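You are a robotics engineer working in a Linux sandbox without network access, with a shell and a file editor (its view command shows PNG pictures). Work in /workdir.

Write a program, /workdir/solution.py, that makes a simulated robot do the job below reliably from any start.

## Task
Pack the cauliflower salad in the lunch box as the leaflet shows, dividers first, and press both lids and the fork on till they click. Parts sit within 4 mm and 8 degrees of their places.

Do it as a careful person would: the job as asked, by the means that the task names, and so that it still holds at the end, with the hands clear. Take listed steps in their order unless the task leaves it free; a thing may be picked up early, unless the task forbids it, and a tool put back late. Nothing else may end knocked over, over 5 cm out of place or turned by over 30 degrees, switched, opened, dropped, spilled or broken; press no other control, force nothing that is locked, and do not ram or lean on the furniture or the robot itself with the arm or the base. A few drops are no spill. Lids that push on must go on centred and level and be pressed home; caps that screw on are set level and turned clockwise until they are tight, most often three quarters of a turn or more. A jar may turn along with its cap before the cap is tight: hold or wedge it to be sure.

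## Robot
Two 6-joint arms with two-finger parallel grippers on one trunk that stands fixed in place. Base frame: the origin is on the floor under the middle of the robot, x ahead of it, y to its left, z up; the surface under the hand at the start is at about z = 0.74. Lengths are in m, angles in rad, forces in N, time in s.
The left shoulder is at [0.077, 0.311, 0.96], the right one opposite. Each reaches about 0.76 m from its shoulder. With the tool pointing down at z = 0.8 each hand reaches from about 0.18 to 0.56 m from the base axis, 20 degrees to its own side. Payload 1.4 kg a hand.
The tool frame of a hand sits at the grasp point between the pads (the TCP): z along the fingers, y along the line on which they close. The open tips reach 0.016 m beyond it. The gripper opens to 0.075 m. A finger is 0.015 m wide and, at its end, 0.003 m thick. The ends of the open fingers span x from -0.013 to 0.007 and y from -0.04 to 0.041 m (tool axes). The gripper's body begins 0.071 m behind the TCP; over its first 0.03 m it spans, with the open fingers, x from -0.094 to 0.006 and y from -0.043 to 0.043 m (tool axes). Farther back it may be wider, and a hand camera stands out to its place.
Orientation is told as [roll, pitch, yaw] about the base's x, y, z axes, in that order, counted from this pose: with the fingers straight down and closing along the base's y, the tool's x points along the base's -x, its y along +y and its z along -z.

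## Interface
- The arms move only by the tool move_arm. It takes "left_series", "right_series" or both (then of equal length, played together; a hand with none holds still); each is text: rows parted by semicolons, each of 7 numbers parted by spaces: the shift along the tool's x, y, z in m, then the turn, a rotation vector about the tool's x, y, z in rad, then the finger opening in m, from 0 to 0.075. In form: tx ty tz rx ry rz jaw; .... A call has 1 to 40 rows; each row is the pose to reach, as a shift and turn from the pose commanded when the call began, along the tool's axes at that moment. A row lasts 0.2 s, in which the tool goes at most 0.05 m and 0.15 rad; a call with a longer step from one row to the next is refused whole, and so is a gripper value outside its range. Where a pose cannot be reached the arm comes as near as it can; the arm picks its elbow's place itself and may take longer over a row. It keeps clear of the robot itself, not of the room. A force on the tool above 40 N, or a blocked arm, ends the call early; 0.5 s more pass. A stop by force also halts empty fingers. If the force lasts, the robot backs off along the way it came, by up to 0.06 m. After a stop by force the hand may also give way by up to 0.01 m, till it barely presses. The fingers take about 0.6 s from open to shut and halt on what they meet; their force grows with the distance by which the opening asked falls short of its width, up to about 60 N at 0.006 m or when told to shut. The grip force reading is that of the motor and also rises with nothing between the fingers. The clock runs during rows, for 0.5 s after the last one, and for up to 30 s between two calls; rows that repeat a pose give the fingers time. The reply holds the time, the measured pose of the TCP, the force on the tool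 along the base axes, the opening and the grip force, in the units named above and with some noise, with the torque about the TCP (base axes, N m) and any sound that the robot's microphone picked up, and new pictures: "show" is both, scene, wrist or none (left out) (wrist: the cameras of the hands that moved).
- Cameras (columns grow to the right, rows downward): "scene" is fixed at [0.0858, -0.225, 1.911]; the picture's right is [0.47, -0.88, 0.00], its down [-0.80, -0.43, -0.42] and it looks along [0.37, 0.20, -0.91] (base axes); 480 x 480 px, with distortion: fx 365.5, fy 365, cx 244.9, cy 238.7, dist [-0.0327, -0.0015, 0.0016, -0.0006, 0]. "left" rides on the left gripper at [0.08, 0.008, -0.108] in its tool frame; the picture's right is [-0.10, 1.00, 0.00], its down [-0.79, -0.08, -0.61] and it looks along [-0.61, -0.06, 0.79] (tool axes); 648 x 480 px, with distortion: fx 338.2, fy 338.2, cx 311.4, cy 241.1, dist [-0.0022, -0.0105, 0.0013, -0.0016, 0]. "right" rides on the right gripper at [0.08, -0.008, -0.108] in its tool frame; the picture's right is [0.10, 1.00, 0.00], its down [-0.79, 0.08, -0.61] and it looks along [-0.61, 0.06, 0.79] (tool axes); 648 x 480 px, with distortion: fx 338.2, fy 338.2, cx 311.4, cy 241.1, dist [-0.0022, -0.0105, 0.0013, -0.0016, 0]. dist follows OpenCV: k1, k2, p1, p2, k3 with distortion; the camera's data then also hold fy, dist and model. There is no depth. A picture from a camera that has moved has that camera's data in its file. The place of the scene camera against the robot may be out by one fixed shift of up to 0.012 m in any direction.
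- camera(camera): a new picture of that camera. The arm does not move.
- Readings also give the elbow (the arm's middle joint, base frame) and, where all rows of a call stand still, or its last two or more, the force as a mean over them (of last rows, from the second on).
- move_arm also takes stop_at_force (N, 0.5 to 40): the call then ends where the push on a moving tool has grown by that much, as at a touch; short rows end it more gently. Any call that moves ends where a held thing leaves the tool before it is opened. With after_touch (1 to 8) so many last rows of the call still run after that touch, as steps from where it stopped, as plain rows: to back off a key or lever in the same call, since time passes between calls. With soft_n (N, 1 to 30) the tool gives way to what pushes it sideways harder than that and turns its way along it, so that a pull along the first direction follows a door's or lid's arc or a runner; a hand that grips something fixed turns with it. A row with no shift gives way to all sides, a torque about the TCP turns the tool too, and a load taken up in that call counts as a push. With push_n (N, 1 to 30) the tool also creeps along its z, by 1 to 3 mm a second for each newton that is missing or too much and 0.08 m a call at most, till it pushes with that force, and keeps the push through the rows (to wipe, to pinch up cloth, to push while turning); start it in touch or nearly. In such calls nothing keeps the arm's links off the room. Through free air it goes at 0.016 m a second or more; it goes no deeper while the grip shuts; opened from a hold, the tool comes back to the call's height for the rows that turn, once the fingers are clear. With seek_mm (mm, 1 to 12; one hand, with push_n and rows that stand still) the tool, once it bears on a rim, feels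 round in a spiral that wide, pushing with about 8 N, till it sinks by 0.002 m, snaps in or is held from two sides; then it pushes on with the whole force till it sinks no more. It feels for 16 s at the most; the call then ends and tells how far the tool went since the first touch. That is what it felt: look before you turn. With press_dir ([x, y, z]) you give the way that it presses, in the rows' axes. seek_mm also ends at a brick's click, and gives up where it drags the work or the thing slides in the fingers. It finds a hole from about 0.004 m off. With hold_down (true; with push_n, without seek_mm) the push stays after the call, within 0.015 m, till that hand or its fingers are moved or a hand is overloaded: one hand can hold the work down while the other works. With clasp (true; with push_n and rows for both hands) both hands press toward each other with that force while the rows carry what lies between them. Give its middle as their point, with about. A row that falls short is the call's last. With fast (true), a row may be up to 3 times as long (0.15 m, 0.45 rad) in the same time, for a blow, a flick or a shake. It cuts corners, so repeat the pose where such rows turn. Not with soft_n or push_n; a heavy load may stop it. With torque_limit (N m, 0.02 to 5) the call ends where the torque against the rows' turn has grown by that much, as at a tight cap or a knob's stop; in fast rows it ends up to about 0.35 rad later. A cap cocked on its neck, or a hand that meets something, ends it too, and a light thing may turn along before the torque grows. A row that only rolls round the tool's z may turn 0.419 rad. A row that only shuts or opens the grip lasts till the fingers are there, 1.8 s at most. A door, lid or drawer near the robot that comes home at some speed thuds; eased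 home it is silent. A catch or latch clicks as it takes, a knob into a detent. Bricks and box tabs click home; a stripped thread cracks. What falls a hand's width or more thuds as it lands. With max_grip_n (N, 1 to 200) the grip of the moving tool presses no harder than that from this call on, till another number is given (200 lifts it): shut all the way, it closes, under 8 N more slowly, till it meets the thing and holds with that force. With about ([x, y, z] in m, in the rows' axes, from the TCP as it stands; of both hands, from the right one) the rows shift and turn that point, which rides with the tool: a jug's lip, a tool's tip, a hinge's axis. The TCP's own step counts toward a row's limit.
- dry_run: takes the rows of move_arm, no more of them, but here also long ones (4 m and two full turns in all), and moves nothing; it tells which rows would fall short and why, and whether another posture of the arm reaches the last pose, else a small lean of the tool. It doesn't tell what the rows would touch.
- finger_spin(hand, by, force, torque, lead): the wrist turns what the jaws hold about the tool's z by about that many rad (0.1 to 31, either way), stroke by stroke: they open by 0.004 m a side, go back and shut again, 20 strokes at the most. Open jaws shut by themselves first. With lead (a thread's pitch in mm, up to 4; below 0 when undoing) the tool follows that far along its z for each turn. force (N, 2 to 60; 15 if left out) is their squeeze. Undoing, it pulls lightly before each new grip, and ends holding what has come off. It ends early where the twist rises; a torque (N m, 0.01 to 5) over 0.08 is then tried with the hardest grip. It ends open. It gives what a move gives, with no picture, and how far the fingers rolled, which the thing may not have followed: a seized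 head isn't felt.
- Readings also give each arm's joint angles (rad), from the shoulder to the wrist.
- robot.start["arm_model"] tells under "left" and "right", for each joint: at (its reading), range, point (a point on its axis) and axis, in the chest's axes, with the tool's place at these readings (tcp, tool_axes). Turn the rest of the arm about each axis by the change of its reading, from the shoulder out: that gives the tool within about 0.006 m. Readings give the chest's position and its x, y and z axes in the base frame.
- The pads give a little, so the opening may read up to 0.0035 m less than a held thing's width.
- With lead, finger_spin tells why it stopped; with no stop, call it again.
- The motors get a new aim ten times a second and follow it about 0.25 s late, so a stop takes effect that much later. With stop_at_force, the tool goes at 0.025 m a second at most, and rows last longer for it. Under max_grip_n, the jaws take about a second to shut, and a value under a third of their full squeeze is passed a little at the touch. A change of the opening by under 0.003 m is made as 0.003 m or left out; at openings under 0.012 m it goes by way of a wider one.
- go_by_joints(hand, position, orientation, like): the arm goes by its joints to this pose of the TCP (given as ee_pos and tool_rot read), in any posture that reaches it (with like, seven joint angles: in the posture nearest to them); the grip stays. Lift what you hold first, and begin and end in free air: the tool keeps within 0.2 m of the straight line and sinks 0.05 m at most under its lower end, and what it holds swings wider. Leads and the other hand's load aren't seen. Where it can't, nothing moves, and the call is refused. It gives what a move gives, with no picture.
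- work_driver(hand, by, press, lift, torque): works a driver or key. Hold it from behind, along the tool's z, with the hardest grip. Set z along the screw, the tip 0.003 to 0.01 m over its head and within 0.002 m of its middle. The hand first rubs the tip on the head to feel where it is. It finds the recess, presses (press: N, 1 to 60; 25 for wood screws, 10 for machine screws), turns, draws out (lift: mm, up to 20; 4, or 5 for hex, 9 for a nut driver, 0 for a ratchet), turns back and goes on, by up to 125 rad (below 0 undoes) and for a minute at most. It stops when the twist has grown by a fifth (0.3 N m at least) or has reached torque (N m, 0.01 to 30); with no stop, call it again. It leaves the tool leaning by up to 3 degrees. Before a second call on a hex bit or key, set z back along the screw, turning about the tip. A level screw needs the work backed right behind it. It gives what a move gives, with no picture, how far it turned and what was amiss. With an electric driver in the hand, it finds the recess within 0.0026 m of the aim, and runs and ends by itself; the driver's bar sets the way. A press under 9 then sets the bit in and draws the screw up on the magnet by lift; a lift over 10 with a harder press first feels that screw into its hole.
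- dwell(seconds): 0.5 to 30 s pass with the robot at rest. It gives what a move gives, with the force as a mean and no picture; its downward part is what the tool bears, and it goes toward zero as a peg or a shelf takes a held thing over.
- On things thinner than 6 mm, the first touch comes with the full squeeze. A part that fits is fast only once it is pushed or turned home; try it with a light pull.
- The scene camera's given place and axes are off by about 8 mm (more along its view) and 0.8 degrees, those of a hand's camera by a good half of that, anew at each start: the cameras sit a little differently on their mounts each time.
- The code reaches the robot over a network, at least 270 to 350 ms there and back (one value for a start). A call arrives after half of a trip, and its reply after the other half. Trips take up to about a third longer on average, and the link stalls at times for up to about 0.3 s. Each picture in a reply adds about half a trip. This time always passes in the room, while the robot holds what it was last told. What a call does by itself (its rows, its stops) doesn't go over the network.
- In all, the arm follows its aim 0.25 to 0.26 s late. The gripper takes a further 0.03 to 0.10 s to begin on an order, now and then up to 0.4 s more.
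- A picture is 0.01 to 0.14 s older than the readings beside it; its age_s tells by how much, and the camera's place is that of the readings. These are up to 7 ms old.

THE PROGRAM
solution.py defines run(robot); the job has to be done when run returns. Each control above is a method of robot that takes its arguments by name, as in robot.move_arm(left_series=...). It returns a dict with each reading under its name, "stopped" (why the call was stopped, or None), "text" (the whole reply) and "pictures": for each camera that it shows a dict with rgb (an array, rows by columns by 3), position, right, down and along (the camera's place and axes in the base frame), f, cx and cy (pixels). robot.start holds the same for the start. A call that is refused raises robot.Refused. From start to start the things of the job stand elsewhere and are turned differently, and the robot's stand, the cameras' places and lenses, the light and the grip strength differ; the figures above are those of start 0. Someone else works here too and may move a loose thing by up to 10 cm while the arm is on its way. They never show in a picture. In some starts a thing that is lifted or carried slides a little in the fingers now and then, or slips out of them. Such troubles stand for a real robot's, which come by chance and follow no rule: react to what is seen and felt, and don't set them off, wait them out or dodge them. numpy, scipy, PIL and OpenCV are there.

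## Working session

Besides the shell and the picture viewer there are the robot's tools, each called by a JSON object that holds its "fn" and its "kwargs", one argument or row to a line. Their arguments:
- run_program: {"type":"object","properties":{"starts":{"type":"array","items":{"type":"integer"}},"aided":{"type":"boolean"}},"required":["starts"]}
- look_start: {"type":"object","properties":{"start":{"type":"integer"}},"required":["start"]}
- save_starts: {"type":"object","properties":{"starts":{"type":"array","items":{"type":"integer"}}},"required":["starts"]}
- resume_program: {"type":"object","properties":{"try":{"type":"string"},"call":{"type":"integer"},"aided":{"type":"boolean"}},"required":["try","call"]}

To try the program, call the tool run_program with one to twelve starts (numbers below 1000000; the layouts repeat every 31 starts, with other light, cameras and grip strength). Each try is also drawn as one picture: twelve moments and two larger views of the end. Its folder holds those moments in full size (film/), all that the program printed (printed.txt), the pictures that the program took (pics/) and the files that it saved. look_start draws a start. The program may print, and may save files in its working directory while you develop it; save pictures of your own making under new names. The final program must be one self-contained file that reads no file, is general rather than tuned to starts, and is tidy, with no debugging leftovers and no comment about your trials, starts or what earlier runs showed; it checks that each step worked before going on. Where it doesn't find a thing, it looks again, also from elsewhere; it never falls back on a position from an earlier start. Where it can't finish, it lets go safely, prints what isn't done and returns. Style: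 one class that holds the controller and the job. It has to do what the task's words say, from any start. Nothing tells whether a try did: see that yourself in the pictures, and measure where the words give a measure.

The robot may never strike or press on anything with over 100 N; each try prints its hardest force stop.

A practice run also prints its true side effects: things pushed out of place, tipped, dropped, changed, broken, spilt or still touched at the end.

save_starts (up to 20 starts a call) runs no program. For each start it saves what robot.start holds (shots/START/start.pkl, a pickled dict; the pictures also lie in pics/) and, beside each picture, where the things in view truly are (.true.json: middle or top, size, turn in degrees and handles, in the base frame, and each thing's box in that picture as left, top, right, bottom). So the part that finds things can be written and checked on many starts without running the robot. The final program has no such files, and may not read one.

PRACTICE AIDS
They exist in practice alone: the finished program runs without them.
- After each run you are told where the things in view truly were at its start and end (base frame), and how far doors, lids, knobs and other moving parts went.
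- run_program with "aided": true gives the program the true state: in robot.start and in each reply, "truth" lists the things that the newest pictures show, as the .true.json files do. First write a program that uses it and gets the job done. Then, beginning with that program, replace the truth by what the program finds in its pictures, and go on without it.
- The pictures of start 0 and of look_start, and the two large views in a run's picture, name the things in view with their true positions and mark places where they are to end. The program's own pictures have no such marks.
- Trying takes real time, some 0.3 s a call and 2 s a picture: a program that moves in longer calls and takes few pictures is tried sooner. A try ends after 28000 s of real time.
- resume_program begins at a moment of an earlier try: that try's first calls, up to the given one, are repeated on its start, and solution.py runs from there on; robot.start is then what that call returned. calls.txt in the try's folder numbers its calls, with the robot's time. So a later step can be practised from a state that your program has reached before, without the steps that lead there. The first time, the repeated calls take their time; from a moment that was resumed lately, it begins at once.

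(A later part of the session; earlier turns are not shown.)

```bash
cd /workdir/dev && cat src/f_plan.py
```

```text
    # ------------------------------------------------------------------------------ planning

    def seat(self, kind, index):
        """The pose that a thing is to have in the end. The pot's lid goes where the pot stands."""
        pose = self.box @ kind.places[index]
        if kind is POT_LID:
            pose[:2, 3] = apply(self.of_kind(POT)[0].pose, POT.height * UP[None])[0, :2]
        return pose

    def appraise(self, arm, tools, jaw, blocks):
        """What it costs to work at each tool pose with this opening; infinite where it cannot be done,
        and more where the work has failed before."""
        room = np.minimum(self.reach(arm, tools), self.reach(arm, raised(tools, HOVER)))
        cost, ok = np.full(room.shape, np.inf), room > 0
        free = np.concatenate([self.clearance(arm, batch, hand_points(jaw), blocks, 0.007)
                               for batch in np.array_split(tools[ok], 1 + ok.sum() // 1000)])
        slant = np.arccos(np.clip(-tools[ok][:, 2, 2], -1, 1))
        cost[ok] = (np.where(free > -0.001, ((0.007 - free) / 0.004) ** 2, np.inf) + ramp(room[ok], 0.2, 0)
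                    + 1.5 * np.maximum(slant - 0.35, 0) + 4 * ramp(slant, 0.55, 0.95) * self.in_box(tools[ok][:, :3, 3]))
        for tool in self.shunned:
            alike = ramp((tools[..., :3, :3] * tool[:3, :3]).sum((-1, -2)), 2.4, 2.9)
            cost += alike * (length(tools[..., :3, 3] - tool[:3, 3]) < 0.015)
        return cost

    def cheapest(self, arm, thing, pose, grips, give=NO_SLACK, shove=NO_SLACK):
        """For each grip the least cost of having a thing at a pose, and the shove, turn and slack that give it."""
        turns = frame(about(2, np.array(thing.kind.turns)))
        variants = (shove.poses[:, None, None] @ turns[:, None] @ give.poses).reshape(-1, 4, 4)
        extra = (shove.cost[:, None] + np.tile(give.cost, len(turns))).reshape(-1, 1)
        blocks = thickened(self.obstacles(thing), apply(pose, UP[None] * thing.kind.height / 2)[0])
        cost = self.appraise(arm, (pose @ variants)[:, None] @ grips, thing.kind.width + 0.004, blocks) + extra
        return cost.min(0), variants[cost.argmin(0)]

    def leeway(self, thing, index):
        """How the fingers may shove a thing that is hemmed in by the box toward its place."""
        way = unit((self.seat(thing.kind, index)[:3, 3] - middle_of(thing)) * (1, 1, 0)) @ thing.pose[:3, :3]
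        shoves = np.array(thing.kind.shoves if self.in_box(middle_of(thing)) else [0.0])
        return Record(poses=frame(pos=np.outer(shoves, way)), cost=500 * shoves)

    def spots(self, thing, count=8):
        """Free and level places on the table for a thing, first those that both arms reach best."""
        low, high = self.board[:2, 3] + TABLE_LOW + 0.015, self.board[:2, 3] + TABLE_HIGH - 0.015
        yaws = np.arange(4) * np.pi / 2 if len(thing.kind.turns) <= 2 else [0]
        x, y, yaw = grid(np.arange(low[0], high[0], 0.02), np.arange(-0.4, 0.4, 0.02), yaws).T
        poses = frame(about(2, yaw), np.c_[x, y, 0 * x + TABLE + 0.01])
        points = apply(poses, thing.kind.edges * (1, 1, 0))
        height, step = self.ground(points)
        blocks = [block for block in self.obstacles(thing) if block.half[2] > BOARD.half[2] or block.half[0] < 0.1]
        room = nearest(points, blocks + [solid(self.box, BOX_SIZE)], 0.05).min(1)
        usable = ((points[..., :2] > low) & (points[..., :2] < high)).all((1, 2)) & (room > 0.012)
        usable &= (np.ptp(height, axis=1) == 0) & (step.min(1) > 0.006)
        poses[:, 2, 3] = height[:, 0]
        rank = np.max([length(poses[:, :3, 3] - shoulder) for shoulder in SHOULDER.values()], 0) - 2 * room
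        chosen = []
        for i in np.nonzero(usable)[0][np.argsort(rank[usable])]:
            if len(chosen) < count * len(yaws) and all(np.hypot(x[i] - x[j], y[i] - y[j]) > 0.05 or yaw[i] != yaw[j] for j in chosen):
                chosen.append(i)
        return poses[chosen]

    def plan(self, thing, index):
        """The cheapest first leg toward a place in the box: straight there, or to a spot on the table
        from which either hand takes the thing anew. With no place given, a leg to such a spot.
        None if there is no way."""
        kind = thing.kind
        grips, own = kind.holds.poses, kind.holds.cost
        shove = NO_SLACK if index is None else self.leeway(thing, index)
        takes = [self.cheapest(arm, thing, thing.pose, grips, shove=shove) for arm in self.arms]
        leaves = [0 * own if index is None else self.cheapest(arm, thing, self.seat(kind, index), grips, kind.slacks[index])[0]
                  for arm in self.arms]

        def legs(spot, ends, rest):
            for arm, (take, turns), end in zip(self.arms, takes, ends):
                i = np.argmin(own + take + end)
                yield Record(arm=arm, hold=grips[i], turn=turns[i], spot=spot, cost=own[i] + take[i] + end[i] + rest)

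        best = min(legs(None, leaves, np.inf if index is None else 0), key=lambda leg: leg.cost)
        least = RELAY + min((own + take).min() for take, _ in takes) + min((own + leave).min() for leave in leaves)
        for spot in self.spots(thing) if kind is not DIVIDER else ():
            if best.cost > least + 0.1:
                there = [self.cheapest(arm, thing, spot, grips, kind.table_slack)[0] for arm in self.arms]
                rest = RELAY + min((own + self.cheapest(arm, thing, spot, grips)[0] + leave).min()
                                   for arm, leave in zip(self.arms, leaves))
                best = min(best, *legs(spot, there, rest), key=lambda leg: leg.cost)
        return best if np.isfinite(best.cost) else None

    def opening(self, thing, tool, width):
        """The opening that leaves the fingers as clear of the thing as of all that they open toward."""
        jaws, blocks = np.minimum(width + np.arange(0.004, 0.025, 0.001), OPEN), thickened(self.obstacles(thing), tool[:3, 3])
        points = apply(tool, np.array([hand_points(jaw) for jaw in jaws]))
        gaps = np.minimum(points[..., 2] - TABLE, nearest(points, blocks, 0.05))
        nearing = gaps < gaps[0] - 0.04 * (jaws - jaws[0])[:, None]
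        return jaws[np.argmax(np.minimum((jaws - width) / 2, np.where(nearing, gaps, np.inf).min(1)))]

    # ------------------------------------------------------------------------------ taking and leaving

    def line_up(self, arm, goal, entry, lever):
        """Sinks to the entry height over a pose of the tool, a little aside if that is clearer of the
        rims on the way. Tells whether it got there."""
        asides = frame(pos=grid(*[np.linspace(-0.004, 0.004, 5)] * 2, [0]))
        ways = asides[:, None] @ self.above(arm, goal, np.linspace(entry, max(entry, 0.04), 5))
        room = self.clearance(arm, ways, self.bulk(arm), thickened(self.obstacles(arm.held), goal[:3, 3]), 0.008)
        aside = asides[np.argmin(((0.008 - room) ** 2).sum(1) + 0.5 * length(asides[:, :3, 3]) ** 2)]
        for height in [height for height in (0.058, 0.035) if height > entry + 0.005] + [entry]:
            stage = aside @ self.above(arm, goal, height)
            self.creep(arm, stage, lever)
        if self.held_up(arm, stage) and self.creep(arm, stage, lever) and self.held_up(arm, stage):
            return False
        self.settle(arm, self.above(arm, goal, entry), lever)
        return True

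    def lower(self, arm, goal, heights, lever):
        """Sinks through these heights over a pose unless it is held up. Tells how far above the pose the tool ends."""
        for stage in self.above(arm, goal, heights):
            self.creep(arm, stage, lever, free=False)
            if length(offset(self.tool(arm), stage)[:3]) > 0.0025:
                self.creep(arm, stage, lever, free=False)
            if self.tool(arm)[2, 3] > stage[2, 3] + 0.006:
                break
        return self.tool(arm)[2, 3] - goal[2, 3]

    def pick(self, thing, leg):
        """Takes a thing up as planned. Tells whether it is in the hand."""
        arm, kind = leg.arm, thing.kind
        planned = thing.pose @ leg.turn @ leg.hold
        if not self.travel(arm, self.above(arm, planned, HOVER)):
            return False
        view = self.look(arm)
        if self.in_box(middle_of(thing)):
            self.follow_box(view)
        thing.sure = self.confirm(thing, [view])
        goal = thing.pose @ leg.turn @ leg.hold
        if not thing.sure or length(offset(goal, planned)[:3]) > 0.012 or self.reach(arm, goal) < -0.015:
            return False
        jaw = self.opening(thing, goal, kind.width)
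        self.set_jaw(arm, jaw)
        down = self.line_up(arm, goal, 0.02, 0.04) and self.lower(arm, goal, (0.01, 0), 0.04) < 0.005
        if down:
            self.set_jaw(arm, 0, max_grip_n=kind.squeeze)
        if not down or abs(arm.width - kind.width) > 0.006:
            self.set_jaw(arm, jaw)
            self.rise(arm)
            thing.sure = False
            return False
        # The fingers centre the thing between them and turn it square to them.
        meant, thing.pose = inverse(leg.hold), thing.pose @ leg.turn
        arm.held, arm.grip = thing, inverse(moved(meant, offset(inverse(self.tool(arm)) @ thing.pose, meant) * (1, 0, 1, 0, 1, 0)))
        if kind is DIVIDER and not self.in_box(middle_of(thing)):
            self.room = self.room + carried(thing.pose, [RACK])
        self.rise(arm)
        return arm.held is not None

    def check_grip(self, arm, view):
        """Corrects where the held thing sits in the fingers. If it has swung round between them, that counts as a slip."""
        thing, tool, best = arm.held, self.tool(arm), None
        for swing in (0, 0.2, -0.2, 0.4, -0.4) if thing.kind is POT_LID else (0,):
            guess = tool @ frame(about(1, swing), PAD) @ frame(pos=-PAD) @ inverse(arm.grip)
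            found = fit([view], guess, thing.kind.held_parts, [0.003, 0.0007, 0.003, 0.005, 0.03, 0.005], (20, 12, 6, 4), (), tool[:3, :3])
            found.score = found.share * float(ramp(found.seen, 0.1, 0.3)) - 0.15 * bool(swing)
            best = found if best is None or found.score > best.score else best
        self.last_grip = best
        if best.score > 0.25:
            arm.slipped |= length(offset(best.pose @ arm.grip, tool)[3:]) > 0.15
            arm.grip = inverse(best.pose) @ tool
        thing.pose = tool @ inverse(arm.grip)

    def put(self, arm, spot, index):
        """Sets the held thing down on a spot, or else at its place. Tells whether it did."""
        thing, kind, doubt = arm.held, arm.held.kind, True
        for _ in range(4):
            target, give = (self.seat(kind, index), kind.slacks[index]) if spot is None else (spot, kind.table_slack)
            cost, (variant,) = self.cheapest(arm, thing, target, arm.grip[None], give)
            planned = target @ variant @ arm.grip
            if not np.isfinite(cost[0]) or not self.travel(arm, raised(planned, HOVER)) or not arm.held:
                return False
            view = self.look(arm)
            self.check_grip(arm, view)
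            if spot is None:
                if not self.follow_box(view) and doubt:
                    doubt = False
                    self.recover_box(self.other(arm))
                    if not arm.held:
                        return False
                    continue
                target = self.seat(kind, index)
            if length(offset(target @ variant @ arm.grip, planned) * (1, 1, 1, 0.1, 0.1, 0.1)) < 0.012:
                return self.set_down(arm, target, variant, index if spot is None else None)
        return False

    def aim_over(self, arm, index, variant, lever, recheck):
        """Lines the held thing up over its place by sight."""
        thing, kind = arm.held, arm.held.kind
        for _ in range(3):
            view = self.look(arm)
            if recheck:
                self.check_grip(arm, view)
            seen, wanted = self.follow_box(view), raised(self.seat(kind, index) @ variant, kind.descent[0])
            miss = length((apply(thing.pose, kind.edges) - apply(wanted, kind.edges))[:, :2]).mean()
            if miss < 0.001 or not self.settle(arm, wanted @ arm.grip, lever) or not seen or arm.slipped:
                break

    def set_down(self, arm, target, variant, index):
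        """Lowers the held thing and lets it go. If it is held up over its place, it is lifted and offered anew."""
        thing, kind = arm.held, arm.held.kind
        lever = length(apply(inverse(arm.grip), kind.edges)).max()
        nudges = kind.nudges if index is not None else [(0, 0)]
        for tries, nudge in enumerate(nudges):
            pose = shift(*nudge, 0 if index is None else kind.rest) @ variant
            goal = target @ pose @ arm.grip
            if tries:
                self.creep(arm, raised(self.tool(arm), goal[2, 3] + kind.descent[0] + 0.003 - self.tool(arm)[2, 3]), lever, free=False)
            elif not self.line_up(arm, goal, kind.descent[0], lever):
                break
            if not arm.slipped and index is not None:
                self.aim_over(arm, index, pose, lever, tries > 0 or kind is DIVIDER)
                target = self.seat(kind, index)
                goal = target @ pose @ arm.grip
            short = 1 if arm.slipped else self.lower(arm, goal, kind.descent[1:], lever)
            if index is not None and not self.clicked and short < 0.011 and (short > 0.003 or kind.free):
                self.settle(arm, goal, lever, free=False)
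                short = self.tool(arm)[2, 3] - goal[2, 3]
            home = short < (0.003 if kind.press and tries < len(nudges) - 1 else 0.005)
            if home and kind is POT_LID and index is not None and not arm.slipped and not self.clicked:
                self.check_grip(arm, self.look(arm))
                home = length((self.tool(arm) - goal)[:2, 3]) < 0.005
            if arm.slipped:
                break
            if home or self.clicked:
                self.release(arm)
                thing.pose = target @ level(0, 0, 0, yaw_of(variant))
                return True
        self.shunned.append(goal)
        self.rise(arm, max(target[2, 3] + HOVER - thing.pose[2, 3], 0.03) if arm.held else HOVER)
        return False

    def release(self, arm):
        """Opens the fingers, wider if the thing is tilted and needs room to right itself, and lifts them."""
        thing, tool, arm.held = arm.held, self.tool(arm), None
        swing = 1.5 * thing.kind.height * abs(thing.pose[:2, 2] @ tool[:2, 1])
        self.set_jaw(arm, self.opening(thing, tool, max(arm.width + 0.001, thing.kind.width - 0.001) + swing))
        self.rise(arm, plumb=abs(tool[2, 1]) < 0.3)

    def set_aside(self, arm):
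        """Leaves the held thing on a free spot of the table."""
        thing = arm.held
        for spot in self.spots(thing, 20):
            if not arm.held or self.put(arm, spot, None):
                break
        thing.sure = False

    def let_go(self, arm):
        """Frees the hand: on a free spot if there is one, else on whatever is below it."""
        self.set_aside(arm)
        if arm.held:
            start = self.tool(arm)
            path = line(start, raised(start, TABLE - arm.held.pose[2, 3]), step=0.005)
            self.drive(arm, path[np.logical_and.accumulate(self.reach(arm, path) > -0.02)], stop_at_force=12)
        if arm.held:
            self.release(arm)

    def side_strokes(self, thing, index):
        """Paths on which the backs of the shut fingers push a thing toward its place, and their cost."""
        way, gap = thing.kind.pushes[:, :3, 1], (self.seat(thing.kind, index) - thing.pose)[:3, 3] * (1, 1, 0)
        along = way @ gap
        side, miss = np.sign(along), length(gap - along[:, None] * way)
        stops = np.array([-0.004 * side, 0.4 * along, along, -0.001 * side]) - side * (thing.kind.width / 2 + 0.005)
        return (frame(pos=thing.pose[:3, 3] + stops[..., None] * way) @ thing.kind.pushes,
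                np.where(miss < 0.0025, 1000 * miss, np.inf))

    def top_strokes(self, thing, _):
        """Paths on which a fingertip on top of a thing draws it away from the wall, and their cost."""
        way = 0.028 * self.box[:3, 0] * np.sign((self.box - thing.pose)[:3, 3] @ self.box[:3, 0])
        free = nearest((middle_of(thing) + way)[None], self.obstacles(thing), 0.02)[0] > 0.015
        return frame(pos=thing.pose[:3, 3] + np.array([[0 * way], [way]])) @ thing.kind.pushes, 0 if free else np.inf

    def slide(self, thing, index, strokes):
        """Slides a thing over the box's floor on the best of these strokes. Tells whether there was one."""
        paths, extra = strokes(thing, index)
        blocks = thickened(self.obstacles(thing), middle_of(thing))
        costs = [2 * self.appraise(arm, paths, 0, blocks).max(0) + extra for arm in self.arms]
        side, best = np.unravel_index(np.argmin(costs), np.shape(costs))
        arm = self.arms[side]
        if not np.isfinite(costs[side][best]) or not self.travel(arm, raised(paths[0, best], HOVER)):
            return False
        self.set_jaw(arm, 0)
        view = self.look(arm)
        if self.follow_box(view) and self.confirm(thing, [view]):
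            start, *stops = strokes(thing, index)[0][:, best]
            if self.line_up(arm, start, 0.02, 0.04) and self.lower(arm, start, (0.01, 0), 0.04) < 0.018:
                for stop in stops:
                    self.creep(arm, stop, 0.04, free=False)
                thing.pose = frame(pos=(self.tool(arm) - start)[:3, 3] * (1, 1, 0)) @ thing.pose
            self.rise(arm)
        thing.sure, thing.tries = False, thing.tries + 1
        return True

    def press(self, thing):
        """Presses on a thing with the fingertips, harder and harder, till it clicks."""
        jaw, point = thing.kind.press
        heading, lean = grid((0, np.pi) if jaw else ROUND, np.arange(-0.2, 0.92, 0.05)).T
        tips = np.c_[np.where(lean > 0, 0.007, -0.005), 0 * lean, 0.016 + 0 * lean]
        holds = frame(attitude(heading, lean), point) @ frame(pos=-tips)
        costs = []
        for arm in self.arms:
            tools = thing.pose @ holds
            room = np.minimum(self.reach(arm, tools), self.reach(arm, raised(tools, HOVER)))
            free = self.clearance(arm, tools, hand_points(jaw), self.obstacles(thing), 0.01)
            costs.append(np.where((room > 0.05) & (free > 0), ramp(room, 0.4, 0) + np.abs(lean - 0.1) - 50 * free, np.inf))
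        side, best = np.unravel_index(np.argmin(costs), np.shape(costs))
        arm = self.arms[side]
        if not np.isfinite(costs[side][best]) or not self.travel(arm, raised(thing.pose @ holds[best], HOVER)):
            return
        self.set_jaw(arm, jaw)
        view = self.look(arm)
        self.follow_box(view)
        if not self.confirm(thing, [view], 0.03) or self.misplacement(thing, thing.place) > 1.2:
            return
        goal = raised(level(*thing.pose[:3, 3], yaw_of(thing.pose)) @ holds[best], -0.002)
        self.line_up(arm, goal, 0.012, 0.03)
        self.lower(arm, goal, (0,), 0.03)
        tip = apply(forward(arm.side, arm.q), tips[best][None])[0]
        rest, per_newton = arm.aim, -jacobian(arm.side, arm.q, tip)[2] / JOINT_STIFFNESS
        for force in range(4, 40, 3):
            stopped = self.play(arm, [rest + force * per_newton] * 3, jaw)
            self.last_force = force
            if stopped or self.clicked or arm.force[2] > 33:
                break
        if not stopped:
            self.play(arm, [rest + force * per_newton / 2, rest, rest], jaw)
        self.rise(arm)
```

```bash
cd /workdir/dev && cat src/g_job.py; cat devrun.py; cat s111.py; cat s87b.py; cat brief.sh
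```

```text
    # ------------------------------------------------------------------------------ the job

    def misplacement(self, thing, index):
        """How far a thing is from a place, as a share of the 4 mm and 8 degrees that are allowed.
        A divider is judged by its ends, which have to be between the ribs."""
        kind = thing.kind
        gap = inverse(self.seat(kind, index)) @ thing.pose
        turn = 0 if len(kind.turns) > 2 else np.abs((yaw_of(gap) - np.array(kind.turns) + np.pi) % (2 * np.pi) - np.pi).min()
        x, y, z = apply(gap, UP[None] * kind.height / 2)[0]
        away = abs(y) + turn * PLATE_BODY.half[0] if kind is DIVIDER else np.hypot(x, y)
        return max(away / 0.004, (z - kind.height / 2) / 0.005, np.hypot(tilt_of(gap), turn) / np.radians(8))

    def next_move(self, kind):
        """The thing to be packed next and the number of its place. What lies amiss in the box comes
        first, and places at the walls come before those in the middle."""
        own = self.of_kind(kind)
        free = [i for i in range(len(kind.places)) if i not in [thing.place for thing in own]]
        loose = [thing for thing in own if thing.place is None]
        moves = [(thing, i) for thing in loose if self.in_box(middle_of(thing)) for i in free]
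        if moves:
            return min(moves, key=lambda move: (kind.places[move[1]][0, 3] == 0,
                                                length(self.seat(kind, move[1])[:3, 3] - middle_of(move[0]))))
        return min(loose, key=lambda thing: thing.tries + length(middle_of(thing) - self.box[:3, 3])), free[0]

    def advance(self, thing, index):
        """Brings a thing one step nearer to its place: by a push if that is enough, else in the fingers."""
        kind, boxed, self.clicked = thing.kind, self.in_box(middle_of(thing)), False
        amiss = self.misplacement(thing, index)
        if not kind.press and amiss < self.allowance(thing):
            thing.place, thing.fast = index, kind is DIVIDER
            return
        slides = kind.pushes is not None and boxed and tilt_of(thing.pose) < 0.06 and thing.tries < 8
        if slides and amiss < 4 and self.slide(thing, index, self.side_strokes):
            return
        leg = self.plan(thing, index)
        if leg:
            self.carry(thing, index, leg)
        elif kind.press and amiss < 1.2:
            self.fasten(thing, index)
        elif not (slides and self.slide(thing, index, self.top_strokes)):
            thing.sure, thing.tries = False, thing.tries + 1
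            if boxed:
                self.make_room(thing)

    def make_room(self, thing):
        """Takes a neighbour of a thing that the fingers cannot get at out of the box again."""
        others = [other for other in self.of_kind(thing.kind) if other is not thing and not other.fast and self.in_box(middle_of(other))]
        for other in sorted(others, key=lambda other: length(middle_of(other) - middle_of(thing))):
            leg = length(middle_of(other) - middle_of(thing)) < 0.08 and self.plan(other, None)
            if leg:
                other.place = None
                self.carry(other, None, leg)
                return

    def carry(self, thing, index, leg):
        """Carries a thing along one leg, and checks how it has come to rest."""
        kind, boxed = thing.kind, self.in_box(middle_of(thing))
        meant = thing.pose @ leg.turn @ leg.hold
        picked = self.pick(thing, leg)
        thing.tries += bool(boxed or not picked)
        if not picked:
            self.shunned.append(meant)
            return
        arm = leg.arm
        if not (self.put(arm, leg.spot, index) or arm.held and self.put(arm, leg.spot, index)):
            thing.tries += 1
            if arm.held:
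                self.let_go(arm)
        elif leg.spot is not None:
            thing.sure = self.confirm(thing, [self.look(arm)])
        elif kind.press:
            self.fasten(thing, index)
        else:
            view, thing.place = self.look(arm), index
            if not (self.follow_box(view) and self.confirm(thing, [view]) and self.misplacement(thing, index) < 0.6):
                self.inspect([thing])
            if kind is DIVIDER and thing.place is not None:
                thing.fast, thing.pose = True, self.seat(kind, index)

    def fasten(self, thing, index):
        """Presses home a thing that lies on its place, unless it has clicked already."""
        thing.place = index
        if not self.clicked and (thing.kind is not FORK or self.inspect([thing])):
            self.press(thing)
        if self.clicked:
            thing.fast, thing.sure, thing.pose = True, True, self.seat(thing.kind, index)
        else:
            thing.place, thing.sure = None, False

    @staticmethod
    def allowance(thing):
        """The misplacement that passes. It leaves room for errors of measurement, less after each try."""
        return min(0.72 + 0.04 * thing.tries, 1.0)

    def inspect(self, things):
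        """Measures packed things from three sides; those that are amiss count as loose again."""
        views = self.look_around(np.mean([middle_of(thing) for thing in things], 0))
        for thing in things:
            thing.sure = self.confirm(thing, views, 0.03)
            if thing.sure and thing.kind is FLORET:     # from above, one that has fallen over looks much the same
                pose = self.examine(FLORET, thing.pose, views, self.screens(thing)).pose
                thing.pose = pose if tilt_of(pose) > 0.5 else thing.pose
            if not thing.sure or self.misplacement(thing, thing.place) > self.allowance(thing):
                thing.place = None
        return all(thing.place is not None for thing in things)

    def pack(self, kind):
        for _ in range(10 * len(kind.places) + 10):
            own = self.of_kind(kind)
            doubtful = [thing for thing in self.things if not thing.sure and (thing.kind is kind or self.in_box(middle_of(thing)))]
            if self.missing(kind):
                self.survey()
                if self.missing(kind):
                    raise RuntimeError(f"a {kind.name} was not found")
            elif doubtful:
                self.study(doubtful[0])
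            elif any(thing.place is None for thing in own):
                self.advance(*self.next_move(kind))
            elif not kind.free or self.inspect(own):
                return
        raise RuntimeError(f"a {kind.name} is not in its place")

    def prepare(self):
        self.locate_box()
        for arm in (self.right, self.left):
            self.calibrate(arm)
        self.sightings = []
        self.survey()

    def review(self):
        """Measures the loose food once more before the lid shuts it in, and repacks what has shifted."""
        for kind in (FLORET, CUCUMBER):
            for thing in self.of_kind(kind):
                thing.tries = max(thing.tries, 2)
            self.pack(kind)

    def work(self):
        try:
            self.prepare()
            for kind in STEPS:
                if kind is BOX_LID:
                    self.review()
                self.pack(kind)
        except (RuntimeError, ValueError, self.robot.Refused) as trouble:
            print("Stopped:", trouble)
        for arm in self.arms:
            if arm.held:
                self.let_go(arm)
            self.park(arm)
        undone = [kind.name for kind in STEPS if sum(thing.place is not None for thing in self.of_kind(kind)) < len(kind.places)]
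        print("Not done: " + ", ".join(undone) if undone else "The lunch box is packed and shut, with the fork on it.")
"""Development runner: logs against the truth and keeps checkpoints."""
from job import *
from harness import *
import glob
NAMES={'floret':'raw floret','corn cup':'sweet corn cup','fork':'picnic fork'}
def mm(x): return np.round(np.asarray(x,float)*1e3,1).tolist()
def dg(x): return np.round(np.degrees(x),1).tolist()
class Dev(Packer):
    quiet=True
    def say(s,*a): print(s.robot.n,*a,flush=True)
    def look(s,arm):
        v=super().look(arm);v.n=s.robot.n
        for t in s.robot.truth or []:
            if t['name']=='lunch box': s.tbox=t
        pickle.dump((s.robot.n,arm.side,v.pose,s.tool(arm),s.box,[(t.kind.name,t.pose,t.place,t is arm.held) for t in s.things],arm.grip if arm.held else None,arm.greys[:20],arm.width),open('views.pkl','ab'))
        return v
    def true(s,thing):
        T=[t for t in s.robot.truth or [] if t['name']==NAMES.get(thing.kind.name,thing.kind.name)]
        return min(T,key=lambda t:length(t['centre']-middle_of(thing))) if T else None
    def err(s,thing):
        t=s.true(thing)
        return 'e%s t%d/%d'%(mm(middle_of(thing)-t['centre']),np.degrees(tilt_of(thing.pose)),t['tilt']) if t else ''
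    def rel(s,thing):
        """estimated and true offset from the nearest place, in the box frame"""
        t=s.true(thing);P=min(thing.kind.places,key=lambda P:length((s.box@P)[:3,3]-thing.pose[:3,3]));m=P[:3,3]+UP*thing.kind.height/2
        e=apply(inverse(s.box),middle_of(thing)[None])[0]-m;o='est%s t%d'%(mm(e),np.degrees(tilt_of(thing.pose)))
        if t and hasattr(s,'tbox'): o+=' TRUE%s t%d'%(mm(about(2,-yaw_of(s.box))@(np.array(t['centre'])-s.tbox['centre']+(0,0,.025))-m),t['tilt'])
        return o
    def confirm(s,thing,views,*a):
        before=thing.pose;r=super().confirm(thing,views,*a);f=s.last_confirm
        s.say('  confirm',thing.kind.name[:8],len(views),'sc%.2f seen%.2f'%(f.score,f.seen),'d',mm(f.pose[:3,3]-before[:3,3]),s.rel(thing) if s.in_box(middle_of(thing)) else s.err(thing));return r
    def follow_box(s,view):
        if s.covered(): s.say('  covered');return False
        b=s.box;r=super().follow_box(view);f=s.last_box
        if not s.quiet or not r: s.say('  box sh%.2f seen%.2f'%(f.share,f.seen),'d',mm(f.pose[:3,3]-b[:3,3]),dg(yaw_of(f.pose)-yaw_of(b)),'z',mm(f.pose[2,3]-TABLE),'e',mm(f.pose[:2,3]-s.tbox['centre'][:2]) if hasattr(s,'tbox') else '')
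        return r
    def check_grip(s,arm,view):
        g=inverse(arm.grip);r=super().check_grip(arm,view);f=s.last_grip;d=offset(inverse(s.tool(arm))@f.pose,g)
        s.say('  grip sc%.2f seen%.2f'%(f.score,f.seen),'w',mm(arm.width),'d',mm(d[:3]),dg(d[3:]),s.err(arm.held));return r
    def lower(s,arm,goal,heights,lever):
        r=super().lower(arm,goal,heights,lever);d=offset(s.tool(arm),goal)
        s.say('  down',mm(d[:3]),dg(d[3:]),'att',np.round(np.degrees(angles_of(goal))).tolist(),'F',arm.force.round(0).tolist());return r
    def line_up(s,arm,goal,entry,lever):
        r=super().line_up(arm,goal,entry,lever)
        if not r: s.say('  HELD UP',mm(offset(s.tool(arm),goal)[:3]),'F',arm.force.round(0).tolist())
        return r
    def release(s,arm):
        t=arm.held
        if s.in_box(middle_of(t)): s.say('  let go',s.rel(t).split(' TRUE')[0],'F',arm.force.round(0).tolist())
        super().release(arm)
    def pick(s,thing,leg):
        s.say('PICK',thing.kind.name,thing.pose[:2,3].round(3),leg.arm.side,'cost%.1f'%leg.cost,'direct' if leg.spot is None else leg.spot[:2,3].round(2))
        r=super().pick(thing,leg)
        if not r: s.say('  PICK FAILED w',mm(leg.arm.width))
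        return r
    def put(s,*a):
        r=super().put(*a)
        if not r: s.say('  PUT FAILED')
        return r
    def press(s,thing):
        s.say('PRESS',thing.kind.name);s.last_force=None;super().press(thing);s.say('  pressed',s.last_force,s.clicked)
    def slide(s,thing,index,strokes):
        s.say('SLIDE',strokes.__name__,s.rel(thing));r=super().slide(thing,index,strokes)
        s.say('  slid to',s.rel(thing).split(' TRUE')[0]) if r else s.say('  NO SLIDE')
        return r
    def study(s,thing):
        s.say('STUDY',thing.kind.name,thing.pose[:2,3].round(3));super().study(thing);s.say('  studied',[round(float(f.score),2) for f in s.last_finds],s.rel(thing) if s.in_box(middle_of(thing)) else s.err(thing))
    def inspect(s,things):
        s.say('INSPECT',len(things));return super().inspect(things)
    def survey(s):
        s.say('SURVEY');super().survey();s.say('  missing',[(k.name,s.missing(k)) for k in STEPS if s.missing(k)],'unsure',[t.kind.name for t in s.things if not t.sure])
    def admit(s,finds,least):
        n=len(s.things);super().admit(finds,least)
        if n>3 and finds: s.say('  admit',[(f.kind.name[:6],round(float(f.score),2)) for f in finds if f.score>.15],[(t.kind.name,s.err(t)) for t in s.things[n:]])
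    def plan(s,thing,place):
        r=super().plan(thing,place)
        if r is None: s.say('NO PLAN',thing.kind.name,thing.pose[:3,3].round(3),dg(tilt_of(thing.pose)))
        return r
    def prepare(s):
        if s.box is None: super().prepare()
    def next_move(s,kind):
        s.save();return super().next_move(kind)
    def pack(s,kind):
        s.save();super().pack(kind);s.say('DONE',kind.name)
    def save(s):
        pickle.dump({k:v for k,v in s.__dict__.items() if k not in('robot','drops','stage') and not k.startswith(('last_','all_'))},open('ck%d.pkl'%s.robot.n,'wb'))
    @classmethod
    def resume(cls,robot,run,n):
        s=cls.__new__(cls);s.__dict__.update(pickle.load(open('/workdir/runs/%s/ck%d.pkl'%(run,n),'rb')));s.robot=Rec(robot);s.robot.n=n
        for t in s.things: t.kind=[k for k in STEPS if k.name==t.kind.name][0]
        s.shunned=getattr(s,'shunned',[]);s.clicked=False;s.refuted=[([k for k in STEPS if k.name==a.name][0],b) for a,b in getattr(s,'refuted',[])]
        for a in s.arms: a.slipped=False
        for t in s.things: t.doubted=getattr(t,'doubted',False)
        if run.startswith('013'):
            s.room=ROBOT_BODY+carried(s.board,[BOARD,LEAFLET,WALL])+s.room[5:]
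            for t in s.of_kind(DIVIDER): t.pose,t.fast=s.seat(DIVIDER,t.place),True
        return s
class Drop(Dev):
    """Practice only: opens the fingers at chosen moments. drops: {kind name: [stage or None for each carry]}"""
    drops={};stage=None
    def fumble(s,arm):
        s.say('*** DROP',arm.held.kind.name,s.stage,arm.held.pose[:3,3].round(3));s.stage=None
        Packer.play(s,arm,[arm.aim]*3,min(OPEN,arm.width+.012));Packer.play(s,arm,[arm.aim]*6,0.0)
    def pick(s,thing,leg):
        r=super().pick(thing,leg);todo=s.drops.get(thing.kind.name)
        s.stage=todo.pop(0) if r and todo else None
        if s.stage=='rise': s.fumble(leg.arm);return False
        return r
    def drive(s,arm,path,**o):
        if arm.held and isinstance(s.stage,float):
            super().drive(arm,path[:int(len(path)*s.stage)+1]);s.fumble(arm);return 'lost'
        return super().drive(arm,path,**o)
    def line_up(s,arm,goal,entry,lever):
        if arm.held and s.stage=='hover': s.fumble(arm)
        if arm.held and s.stage=='half': s.creep(arm,raised(goal,.035),lever);s.fumble(arm)
        return super().line_up(arm,goal,entry,lever)
def whole(robot,p=None):
    p=p or Dev(Rec(robot));t=time.time();c=time.process_time()
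    p.work();p.say('END',int(time.time()-t),int(time.process_time()-c))
from vw import *
from s87b import *
s=load_ck('038_start100',930)
t=s.of_kind(FORK)[0];l=s.plan(t,0);a=l.arm
a.grip=l.hold;a.held=t;t0=t.pose.copy()
start=raised(t.pose@l.hold,HOVER);a.q=s.joints(a,start);t.pose=start@inverse(a.grip)
c,(v,)=s.cheapest(a,t,s.seat(FORK,0),a.grip[None],FORK.slacks[0]);goal=raised(s.seat(FORK,0)@v@a.grip,HOVER)
print(c,dg(angles_of(start)),dg(angles_of(goal)),a.q.round(2),s.joints(a,goal).round(2))
P=line(start,goal,.02,.07);print(s.reach(a,P).round(2))
from devrun import *
class R: 
    n=0;truth=None
def load_ck(run,n):
    s=Dev.__new__(Dev);s.__dict__.update(pickle.load(open('/workdir/runs/%s/ck%d.pkl'%(run,n),'rb')));s.robot=R()
    for t in s.things: t.kind=[k for k in STEPS if k.name==t.kind.name][0]
    return s
#!/bin/bash
# compact view of a dev log
grep -v "grip sc\|confirm floret 3\|confirm cucumber 3" /workdir/runs/$1/printed.txt | grep -v "confirm.* e\[" | grep -v "down \[" | sed 's/cucumber chunk/cuc/; s/seen[0-9.]* d \[[^]]*\] //; s/ F \[.*//; s/ \+/ /g' | cut -c1-110
```

```bash
cd /workdir/dev && cat src/b_pics.py; cp -r src src_bak13; OMP_NUM_THREADS=1 python s111.py
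```

```text
# ---------------------------------------------------------------------------------- pictures

def lens(view, points):
    """Pixels of points that are given in the camera's own frame."""
    x, y = np.moveaxis(points[..., :2] / np.maximum(points[..., 2:], 1e-3), -1, 0)
    k1, k2, p1, p2, k3 = view.dist
    r = np.minimum(x * x + y * y, 2.5)
    gain = 1 + r * (k1 + r * (k2 + r * k3))
    bent = np.stack([x * gain + 2 * p1 * x * y + p2 * (r + 2 * x * x),
                     y * gain + 2 * p2 * x * y + p1 * (r + 2 * y * y)], -1)
    return bent * view.focal + view.centre


def project(view, points):
    return lens(view, (points - view.pose[:3, 3]) @ view.pose[:3, :3])


def rays(view, pixels):
    matrix = np.array([[view.focal[0], 0, view.centre[0]], [0, view.focal[1], view.centre[1]], [0, 0, 1]])
    flat = cv2.undistortPoints(np.array(pixels, float).reshape(-1, 1, 2), matrix, view.dist).reshape(-1, 2)
    return np.c_[flat, np.ones(len(flat))] @ view.pose[:3, :3].T


def on_height(view, pixels, z):
    """Where the pixels' lines of sight meet a level plane."""
    way = rays(view, pixels)
    return view.pose[:3, 3] + way * ((z - view.pose[2, 3]) / np.minimum(way[:, 2], -0.05))[:, None]


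def in_view(view, point):
    """Whether the point is in the picture and not behind the gripper."""
    ahead = unit(point - view.pose[:3, 3]) @ view.pose[:3, 2] > 0.5
    return ahead and sample(view.gripper, project(view, point[None]), outside=1.0).item() < 0.5


def sample(image, pixels, outside=None):
    pixels = np.clip(pixels, -1e4, 1e4).astype(np.float32).reshape((len(pixels), -1, 2))
    border = dict(borderMode=cv2.BORDER_REPLICATE) if outside is None else dict(borderValue=outside)
    return cv2.remap(image, pixels[..., 0], pixels[..., 1], cv2.INTER_LINEAR, **border)


def ramp(values, low, high):
    return np.clip((values - low) / (high - low), 0, 1).astype(np.float32)


def disc(radius):
    return cv2.getStructuringElement(cv2.MORPH_ELLIPSE, (2 * radius + 1, 2 * radius + 1))


def blobs(mask, least):
    """The pixels (column, row) of each connected patch of at least that area, the largest first."""
    count, labels, stats, _ = cv2.connectedComponentsWithStats(mask.astype(np.uint8))
    order = sorted(range(1, count), key=lambda i: -stats[i, cv2.CC_STAT_AREA])
    return [np.argwhere(labels == i)[:, ::-1] for i in order if stats[i, cv2.CC_STAT_AREA] >= least]


def band(values, a, b, c, d):
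    return ramp(values, a, b) * ramp(values, d, c)


def colour(view, name):
    """How well each pixel matches a named colour, from 0 to 1."""
    if name not in view.colours:
        r, g, b = np.moveaxis(cv2.GaussianBlur(view.image, (0, 0), 0.7) + 6, -1, 0)
        view.colours[name] = COLOURS[name](np.log(r / g), np.log(b / g), g).astype(np.float16)
    return view.colours[name].astype(np.float32)


# By the logarithms of red and of blue over green, and by brightness, in pictures that give the gripper this grey.
GRIPPER_GREY = 42.5
COLOURS = {
    "teal": lambda r, b, g: ramp(r - np.minimum(b + 0.1, 0), -0.13, -0.32),
    "not teal": lambda r, b, g: 1 - COLOURS["teal"](r, b, g),
    "white": lambda r, b, g: band(r, -0.45, -0.25, 0.08, 0.16) * ramp(b, -0.24, -0.14) * ramp(g, 55, 80),
    "cream": lambda r, b, g: band(r + 0.7 * b, -0.4, -0.22, -0.01, 0.03) * band(b, -0.26, -0.19, -0.05, -0.015)
                             * ramp(g, 50, 75),
    "pale green": lambda r, b, g: band(r, -0.33, -0.24, -0.03, 0.03) * band(b, -0.62, -0.52, -0.17, -0.09)
                                  * ramp(g, 65, 95),
    "stalk": lambda r, b, g: ramp(r + b, -0.11, -0.16) * band(b, -0.5, -0.4, -0.15, -0.11) * band(r, -0.3, -0.2, 0.12, 0.17),
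    "dark green": lambda r, b, g: band(r - 0.3 * b, -0.42, -0.3, 0.3, 0.4) * ramp(r + b, -0.1, -0.22) * ramp(g, 85, 60),
    "cucumber": lambda r, b, g: np.maximum(COLOURS["pale green"](r, b, g), COLOURS["dark green"](r, b, g)),
    "pot": lambda r, b, g: np.maximum(COLOURS["pale green"](r, b, g), COLOURS["white"](r, b, g)),
    "green": lambda r, b, g: ramp(r, 0.0, -0.2) * ramp(b, -0.45, -0.62) * ramp(g, 25, 40),
    "yellow": lambda r, b, g: band(r, -0.2, -0.05, 0.4, 0.48) * ramp(b, -0.45, -0.7),
    "orange": lambda r, b, g: ramp(r, 0.27, 0.4) * ramp(b + 3 * r, -0.1, 0.2),
}


def cleared(view):
    """The view with the contrast restored that the box's hazy lid takes away."""
    return Record(**{**vars(view), "image": np.clip(125 + 1.7 * (view.image - 125), 0, 255), "colours": {}, "ceiling": 255})


def gripper_mask(view, mount, jaw):
    """Where the fingers and the gripper's body cover the picture."""
    cuts = finger(jaw, np.array([16.0, 3, -10, -19, -31, -50, -70]))
    pieces = [np.vstack(pair) * (1, side, 1) for pair in zip(cuts, cuts[1:]) for side in (1, -1)]
    pieces.append(np.vstack([grid([-94, 6], [-20, 20], [-62]), grid([-94, 6], [-42, 42], [-70, -86])]))
    mask = np.zeros(view.image.shape[:2], np.uint8)
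    for corners in pieces:
        pixels = lens(view, apply(inverse(mount), corners / 1000))
        cv2.fillConvexPoly(mask, cv2.convexHull(np.int32(np.rint(pixels))), 1)
    return mask


def grey_of(pixels):
    """The mean colour of the gripper's pixels, without glints and stray background."""
    light = pixels.sum(1)
    return pixels[light < 1.5 * np.median(light)].mean(0)


def fingertip_pixels(views):
    """The two fingertips: what stays dark while the background changes from picture to picture."""
    light = np.max([view.image.max(2) for view in views], 0).astype(np.float32)
    soft = cv2.GaussianBlur(light, (0, 0), 1)
    dark = soft < np.median(soft[440:, 250:400]) + 45
    pixels = blobs(cv2.morphologyEx(dark.astype(np.uint8), cv2.MORPH_OPEN, disc(2)), 1)[0]
    tips = []
    for half in (pixels[pixels[:, 0] < 310], pixels[pixels[:, 0] >= 310]):
        u, v = np.rint(half[half[:, 1] <= half[:, 1].min() + 1].mean(0)).astype(int)
        patch = cv2.resize(light[v - 9:v + 12, u - 12:u + 13], None, fx=8, fy=8, interpolation=cv2.INTER_CUBIC)
        rows, columns = np.nonzero(patch < (np.median(patch[:32]) + patch[120:].min()) / 2)
        top = np.sort(rows)[20]
        tips.append((np.array([columns[rows < top + 16].mean(), top]) + 0.5) / 8 - 0.5 + (u - 12, v - 9))
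    return np.array(tips)


def find_edges(view, name, pixels, normals, width):
    """The best edge along each outward normal: how far off it is, its merit, and whether the place
    is in view and not lost in glare. An edge counts most where the named colour ends at it."""
    steps = np.arange(-width - 4, width + 4.01, 0.5)
    strip = pixels[:, None] + steps[:, None] * normals[:, None]
    hidden = cv2.dilate(sample(view.gripper, strip, outside=1.0), np.ones((1, 11), np.uint8)) > 0
    kernel = np.float32([[1, 1, 1, 1, 1, 0, -1, -1, -1, -1, -1]]) / 5
    across = sample(view.image, strip)
    middle = len(steps) // 2
    shown = ~hidden[:, middle] & (across[:, middle - 4:middle + 5].min((1, 2)) < 0.96 * view.ceiling)
    change = cv2.filter2D(np.log(across + 25), -1, kernel)
    contrast = np.hypot(change.mean(2), 2.5 * np.ptp(change, axis=2))
    fall = cv2.filter2D(sample(colour(view, name), strip), -1, kernel)
    merit = ramp(contrast, 0.05, 0.2) * (0.4 + 0.6 * np.minimum(1.25 * fall, 1))
    merit[hidden] = merit[:, :8] = merit[:, -8:] = 0
    rank = merit * (1 - 0.3 * np.abs(steps) / steps[-1]) * (1 + 0.3 * np.sqrt(contrast))
    best, each = np.clip(rank.argmax(1), 8, len(steps) - 9), np.arange(len(pixels))
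    across = across[each[:, None], best[:, None] + np.arange(-5, 6)]
    outer = across[:, -2:].mean(1, keepdims=True)
    jump = across[:, :2].mean(1, keepdims=True) - outer
    cover = np.clip(((across - outer) * jump).sum(-1) / ((jump ** 2).sum(-1) + 1e-6), 0, 1)
    return steps[best] + (cover.sum(1) - 5.5) / 2, merit[each, best], shown


def outline(view, corners, spacing):
    """Evenly spaced points on the outline of a convex body, with the outward normals in the picture."""
    eye = view.pose[:3, 3]
    shadow = (corners[:, :2] - eye[:2]) / np.maximum(eye[2] - corners[:, 2:], 0.005)
    hull = corners[cv2.convexHull(np.float32(shadow), returnPoints=False).ravel()]
    sides = np.roll(hull, -1, 0) - hull
    run = np.r_[0, np.cumsum(length(sides))]
    along = np.arange(spacing / 2, run[-1], spacing)
    index = np.searchsorted(run, along) - 1
    points = hull[index] + unit(sides[index]) * (along - run[index])[:, None]
    tangent = unit(project(view, points + 1e-4 * unit(sides[index])) - project(view, points))
    return points, np.c_[-tangent[:, 1], tangent[:, 0]]


def part(corners, name, spacing=0.002, above=-1.0, weight=1.0, behind=(), rough=0.0):
    """A convex piece of a thing, its colour and how rough its outline is. That counts from a height
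    on, and where it is not behind the solids that stand for other pieces."""
    return Record(corners=corners, colour=name, spacing=spacing, above=above, weight=weight, behind=behind, rough=rough)


def edge_marks(view, pose, piece, width, screens):
    """Points of a part's outline with the edges that the picture shows near them."""
    points, normals = outline(view, apply(pose, piece.corners), piece.spacing)
    own, pixels, eye = apply(inverse(pose), points), project(view, points), view.pose[:3, 3]
    scale = max(width / 6, 0.5, piece.rough * view.focal[0] / length(pose[:3, 3] - eye))
    gaps, merit, shown = find_edges(view, piece.colour, pixels, normals, max(width, int(3 * scale)))
    wanted = own[:, 2] > piece.above
    free = wanted & ((points - eye) @ view.pose[:3, 2] > 0.03)
    for block in list(screens) + carried(pose, piece.behind):
        free &= ~blocked(eye, points, block)
    good = free & (merit > 0.25)
    return Record(view=view, own=own[good], normals=normals[good], edges=(pixels + gaps[:, None] * normals)[good],
                  merit=merit[good], weight=piece.weight, scale=np.full(good.sum(), scale),
                  wanted=wanted.sum(), visible=(free & (shown | good)).sum())


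def fit(views, guess, parts, spread, widths, screens=(), axes=np.eye(3)):
    """Moves a pose till the outlines of its parts lie on the edges in the pictures.

    spread is the uncertainty of the guess along and about the axes, widths are the search widths in
    pixels, and screens are solids that may hide the thing. Also tells how much of the outline was
    in view, as a part (seen) and in points (visible), and the share of that which was matched.
    """
    root = np.kron(np.eye(2), axes) / spread
    pose, prior = guess, root @ root.T
    for width in widths:
        marks = [edge_marks(view, pose, piece, width, screens) for view in views for piece in parts]
        visible = sum(mark.visible for mark in marks)
        seen = visible / max(sum(mark.wanted for mark in marks), 1)
        if sum(len(mark.own) for mark in marks) < 6:
            return Record(pose=guess, information=prior, share=0.0, seen=seen, visible=visible)
        merit = np.concatenate([mark.merit for mark in marks])
        trust = np.concatenate([mark.merit * mark.weight for mark in marks]) ** 2
        scale, firm = np.concatenate([mark.scale for mark in marks]), prior * (10 if width > 10 else 1)
        for _ in range(4):
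            misses, rows = [], []
            for mark in marks:
                points = apply(pose, mark.own)
                along = (project(mark.view, points + np.eye(4, 3)[:, None] * 1e-5) - mark.edges) * mark.normals
                slope = (along[:3] - along[3]).sum(-1).T / 1e-5
                misses.append(along[3].sum(-1))
                rows.append(np.c_[slope, np.cross(points - pose[:3, 3], slope)])
            misses, rows = np.concatenate(misses), np.vstack(rows)
            weights = trust / (scale ** 2 + misses ** 2)
            information = rows.T @ (rows * weights[:, None]) + firm
            pose = moved(pose, -np.linalg.solve(information, rows.T @ (weights * misses) + firm @ offset(pose, guess)))
    share = merit[np.abs(misses) < 2.5 * scale].sum() / visible
    return Record(pose=pose, information=information, share=share, seen=seen, visible=visible)


def spot(points, name, poor=0.1, good=0.5, behind=()):
    """Points within a thing, the colour that they show, and what share of it is poor or good."""
    return Record(points=points, colour=name, poor=poor, good=good, behind=behind)


def filling(views, pose, area, screens, lenient):
    """How well the pictures show the colour of a spot, from 0 to 1. If lenient, glare counts as hidden."""
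    points = apply(pose, area.points)
    count = len(points) / 8
    total = count * (0.25 * area.poor + 0.75 * area.good)
    for view in views:
        pixels = project(view, points)
        free = sample(view.gripper, pixels, outside=1.0).ravel() < 0.5
        if lenient:
            free &= sample(view.image, pixels).min(-1).ravel() < 0.85 * view.ceiling
        for block in list(screens) + carried(pose, area.behind):
            free &= ~blocked(view.pose[:3, 3], points, block)
        total, count = total + sample(colour(view, area.colour), pixels).ravel()[free].sum(), count + free.sum()
    return float(ramp(total / count, area.poor, area.good))


def box_guesses(view):
    """Rough poses of the box from the largest filled patches of its colour. Such a patch may be cut
    off at any side, and the camera's pitch may be well off."""
    filled = cv2.morphologyEx((colour(view, "teal") > 0.5).astype(np.uint8), cv2.MORPH_CLOSE, disc(3))
    for pixels in blobs(cv2.morphologyEx(filled, cv2.MORPH_OPEN, disc(4)), 3000)[:2]:
        for share in ((0.5, 0.5), (0, 0), (0, 1), (1, 0), (1, 1)):
            for pitch in (0, -0.06, 0.06, -0.12, 0.12):
                pitched = Record(**{**vars(view), "pose": view.pose @ frame(about(0, pitch))})
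                points = on_height(pitched, pixels[::7], TABLE + 0.03)
                yaw = (np.radians(cv2.minAreaRect(np.float32(points[:, :2]))[2]) + np.pi / 4) % (np.pi / 2) - np.pi / 4
                own = (points @ about(2, yaw))[:, :2]
                spare = np.minimum(np.ptp(own, axis=0) - BOX_SIZE[:2] - 0.02, 0)
                middle = (own.min(0) + own.max(0)) / 2 + spare * (np.array(share) - 0.5)
                yield view.pose @ inverse(pitched.pose) @ level(0, 0, TABLE, yaw) @ shift(*middle)


def evidence(views, name, xs, ys, height):
    """A map of a level plane: how well the views agree that each cell has this colour."""
    cells, total, weights = grid(xs, ys, [TABLE + height]), 0, 0
    for view in views:
        way = cells - view.pose[:3, 3]
        pixels = project(view, cells).reshape(len(xs), len(ys), 2)
        weight = ((unit(way) @ view.pose[:3, 2] > 0.5) / np.maximum(length(way), 0.25) ** 3).reshape(pixels.shape[:2])
        weight *= 1 - sample(view.gripper, pixels, outside=1.0)
        total, weights = total + weight * sample(colour(view, name), pixels), weights + weight
    return np.float32(total / (weights + 2))


def patches(views, face, low, high, count, lift=0.0):
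    """The poses, within these bounds and so far above the table, at which a coloured face stands
    out most from its surround."""
    cell = 0.002
    rim = int(max(face.size) / 2 / cell) + 12
    steps = np.arange(-rim, rim + 1) * cell
    xs, ys = (np.arange(a + steps[0], b + steps[-1], cell) for a, b in zip(low, high))
    seen = evidence(views, face.colour, xs, ys, face.height + lift)
    xs, ys, scores = xs[rim:-rim], ys[rim:-rim], []
    yaws = np.arange(0, np.pi, 0.05) if face.size[0] != face.size[1] else [0.0]
    for yaw in yaws:
        shape = solid(level(0, 0, -0.5, yaw), (*face.size, 1), face.corner)
        gap = distance(grid(steps, steps, [0]), shape).reshape(len(steps), -1)
        inside, around = gap < 0, (gap > 0.012) & (gap < 0.022)
        kernel = np.float32(inside / inside.sum() - 0.8 * around / around.sum())
        scores.append(cv2.filter2D(seen, -1, kernel)[rim:-rim, rim:-rim])
    score, turn, poses = np.max(scores, 0), np.argmax(scores, 0), []
    while len(poses) < count and score.max() > 0.2:
        i, j = np.unravel_index(score.argmax(), score.shape)
        poses.append(level(xs[i], ys[j], TABLE + lift, yaws[turn[i, j]]))
        shape = solid(raised(poses[-1], -0.5), (*face.size, 1), face.corner)
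        score[distance(grid(xs, ys, [TABLE]), shape).reshape(score.shape) < 0.016] = 0
    return poses
[0.56] [-123.7, -14.9, 0.0] [87.7, -14.9, -8.3] [-0.87  0.77 -0.14  1.08  0.22  1.26] [-0.17  0.96 -0.74  1.22 -0.26 -1.76]
[ 0.41  0.41  0.4   0.38  0.36  0.34  0.32  0.29  0.25  0.22  0.17  0.13  0.08  0.02 -0.03 -0.1  -0.17 -1.02 -1.02 -1.02 -1.02 -1.02 -1.02 -1.02 -1.02 -1.02 -1.02 -1.02
 -1.02 -1.02 -1.02 -1.02 -1.02 -1.02 -1.02 -1.02 -1.02 -1.02 -1.02 -1.02 -1.02 -1.02 -1.02 -1.02 -1.02 -1.02 -1.02 -1.02 -1.02 -1.02 -1.02 -1.02 -1.02 -1.02 -0.2  -0.06
  0.03  0.09  0.13  0.17  0.2   0.22  0.23  0.25  0.25  0.25]
```

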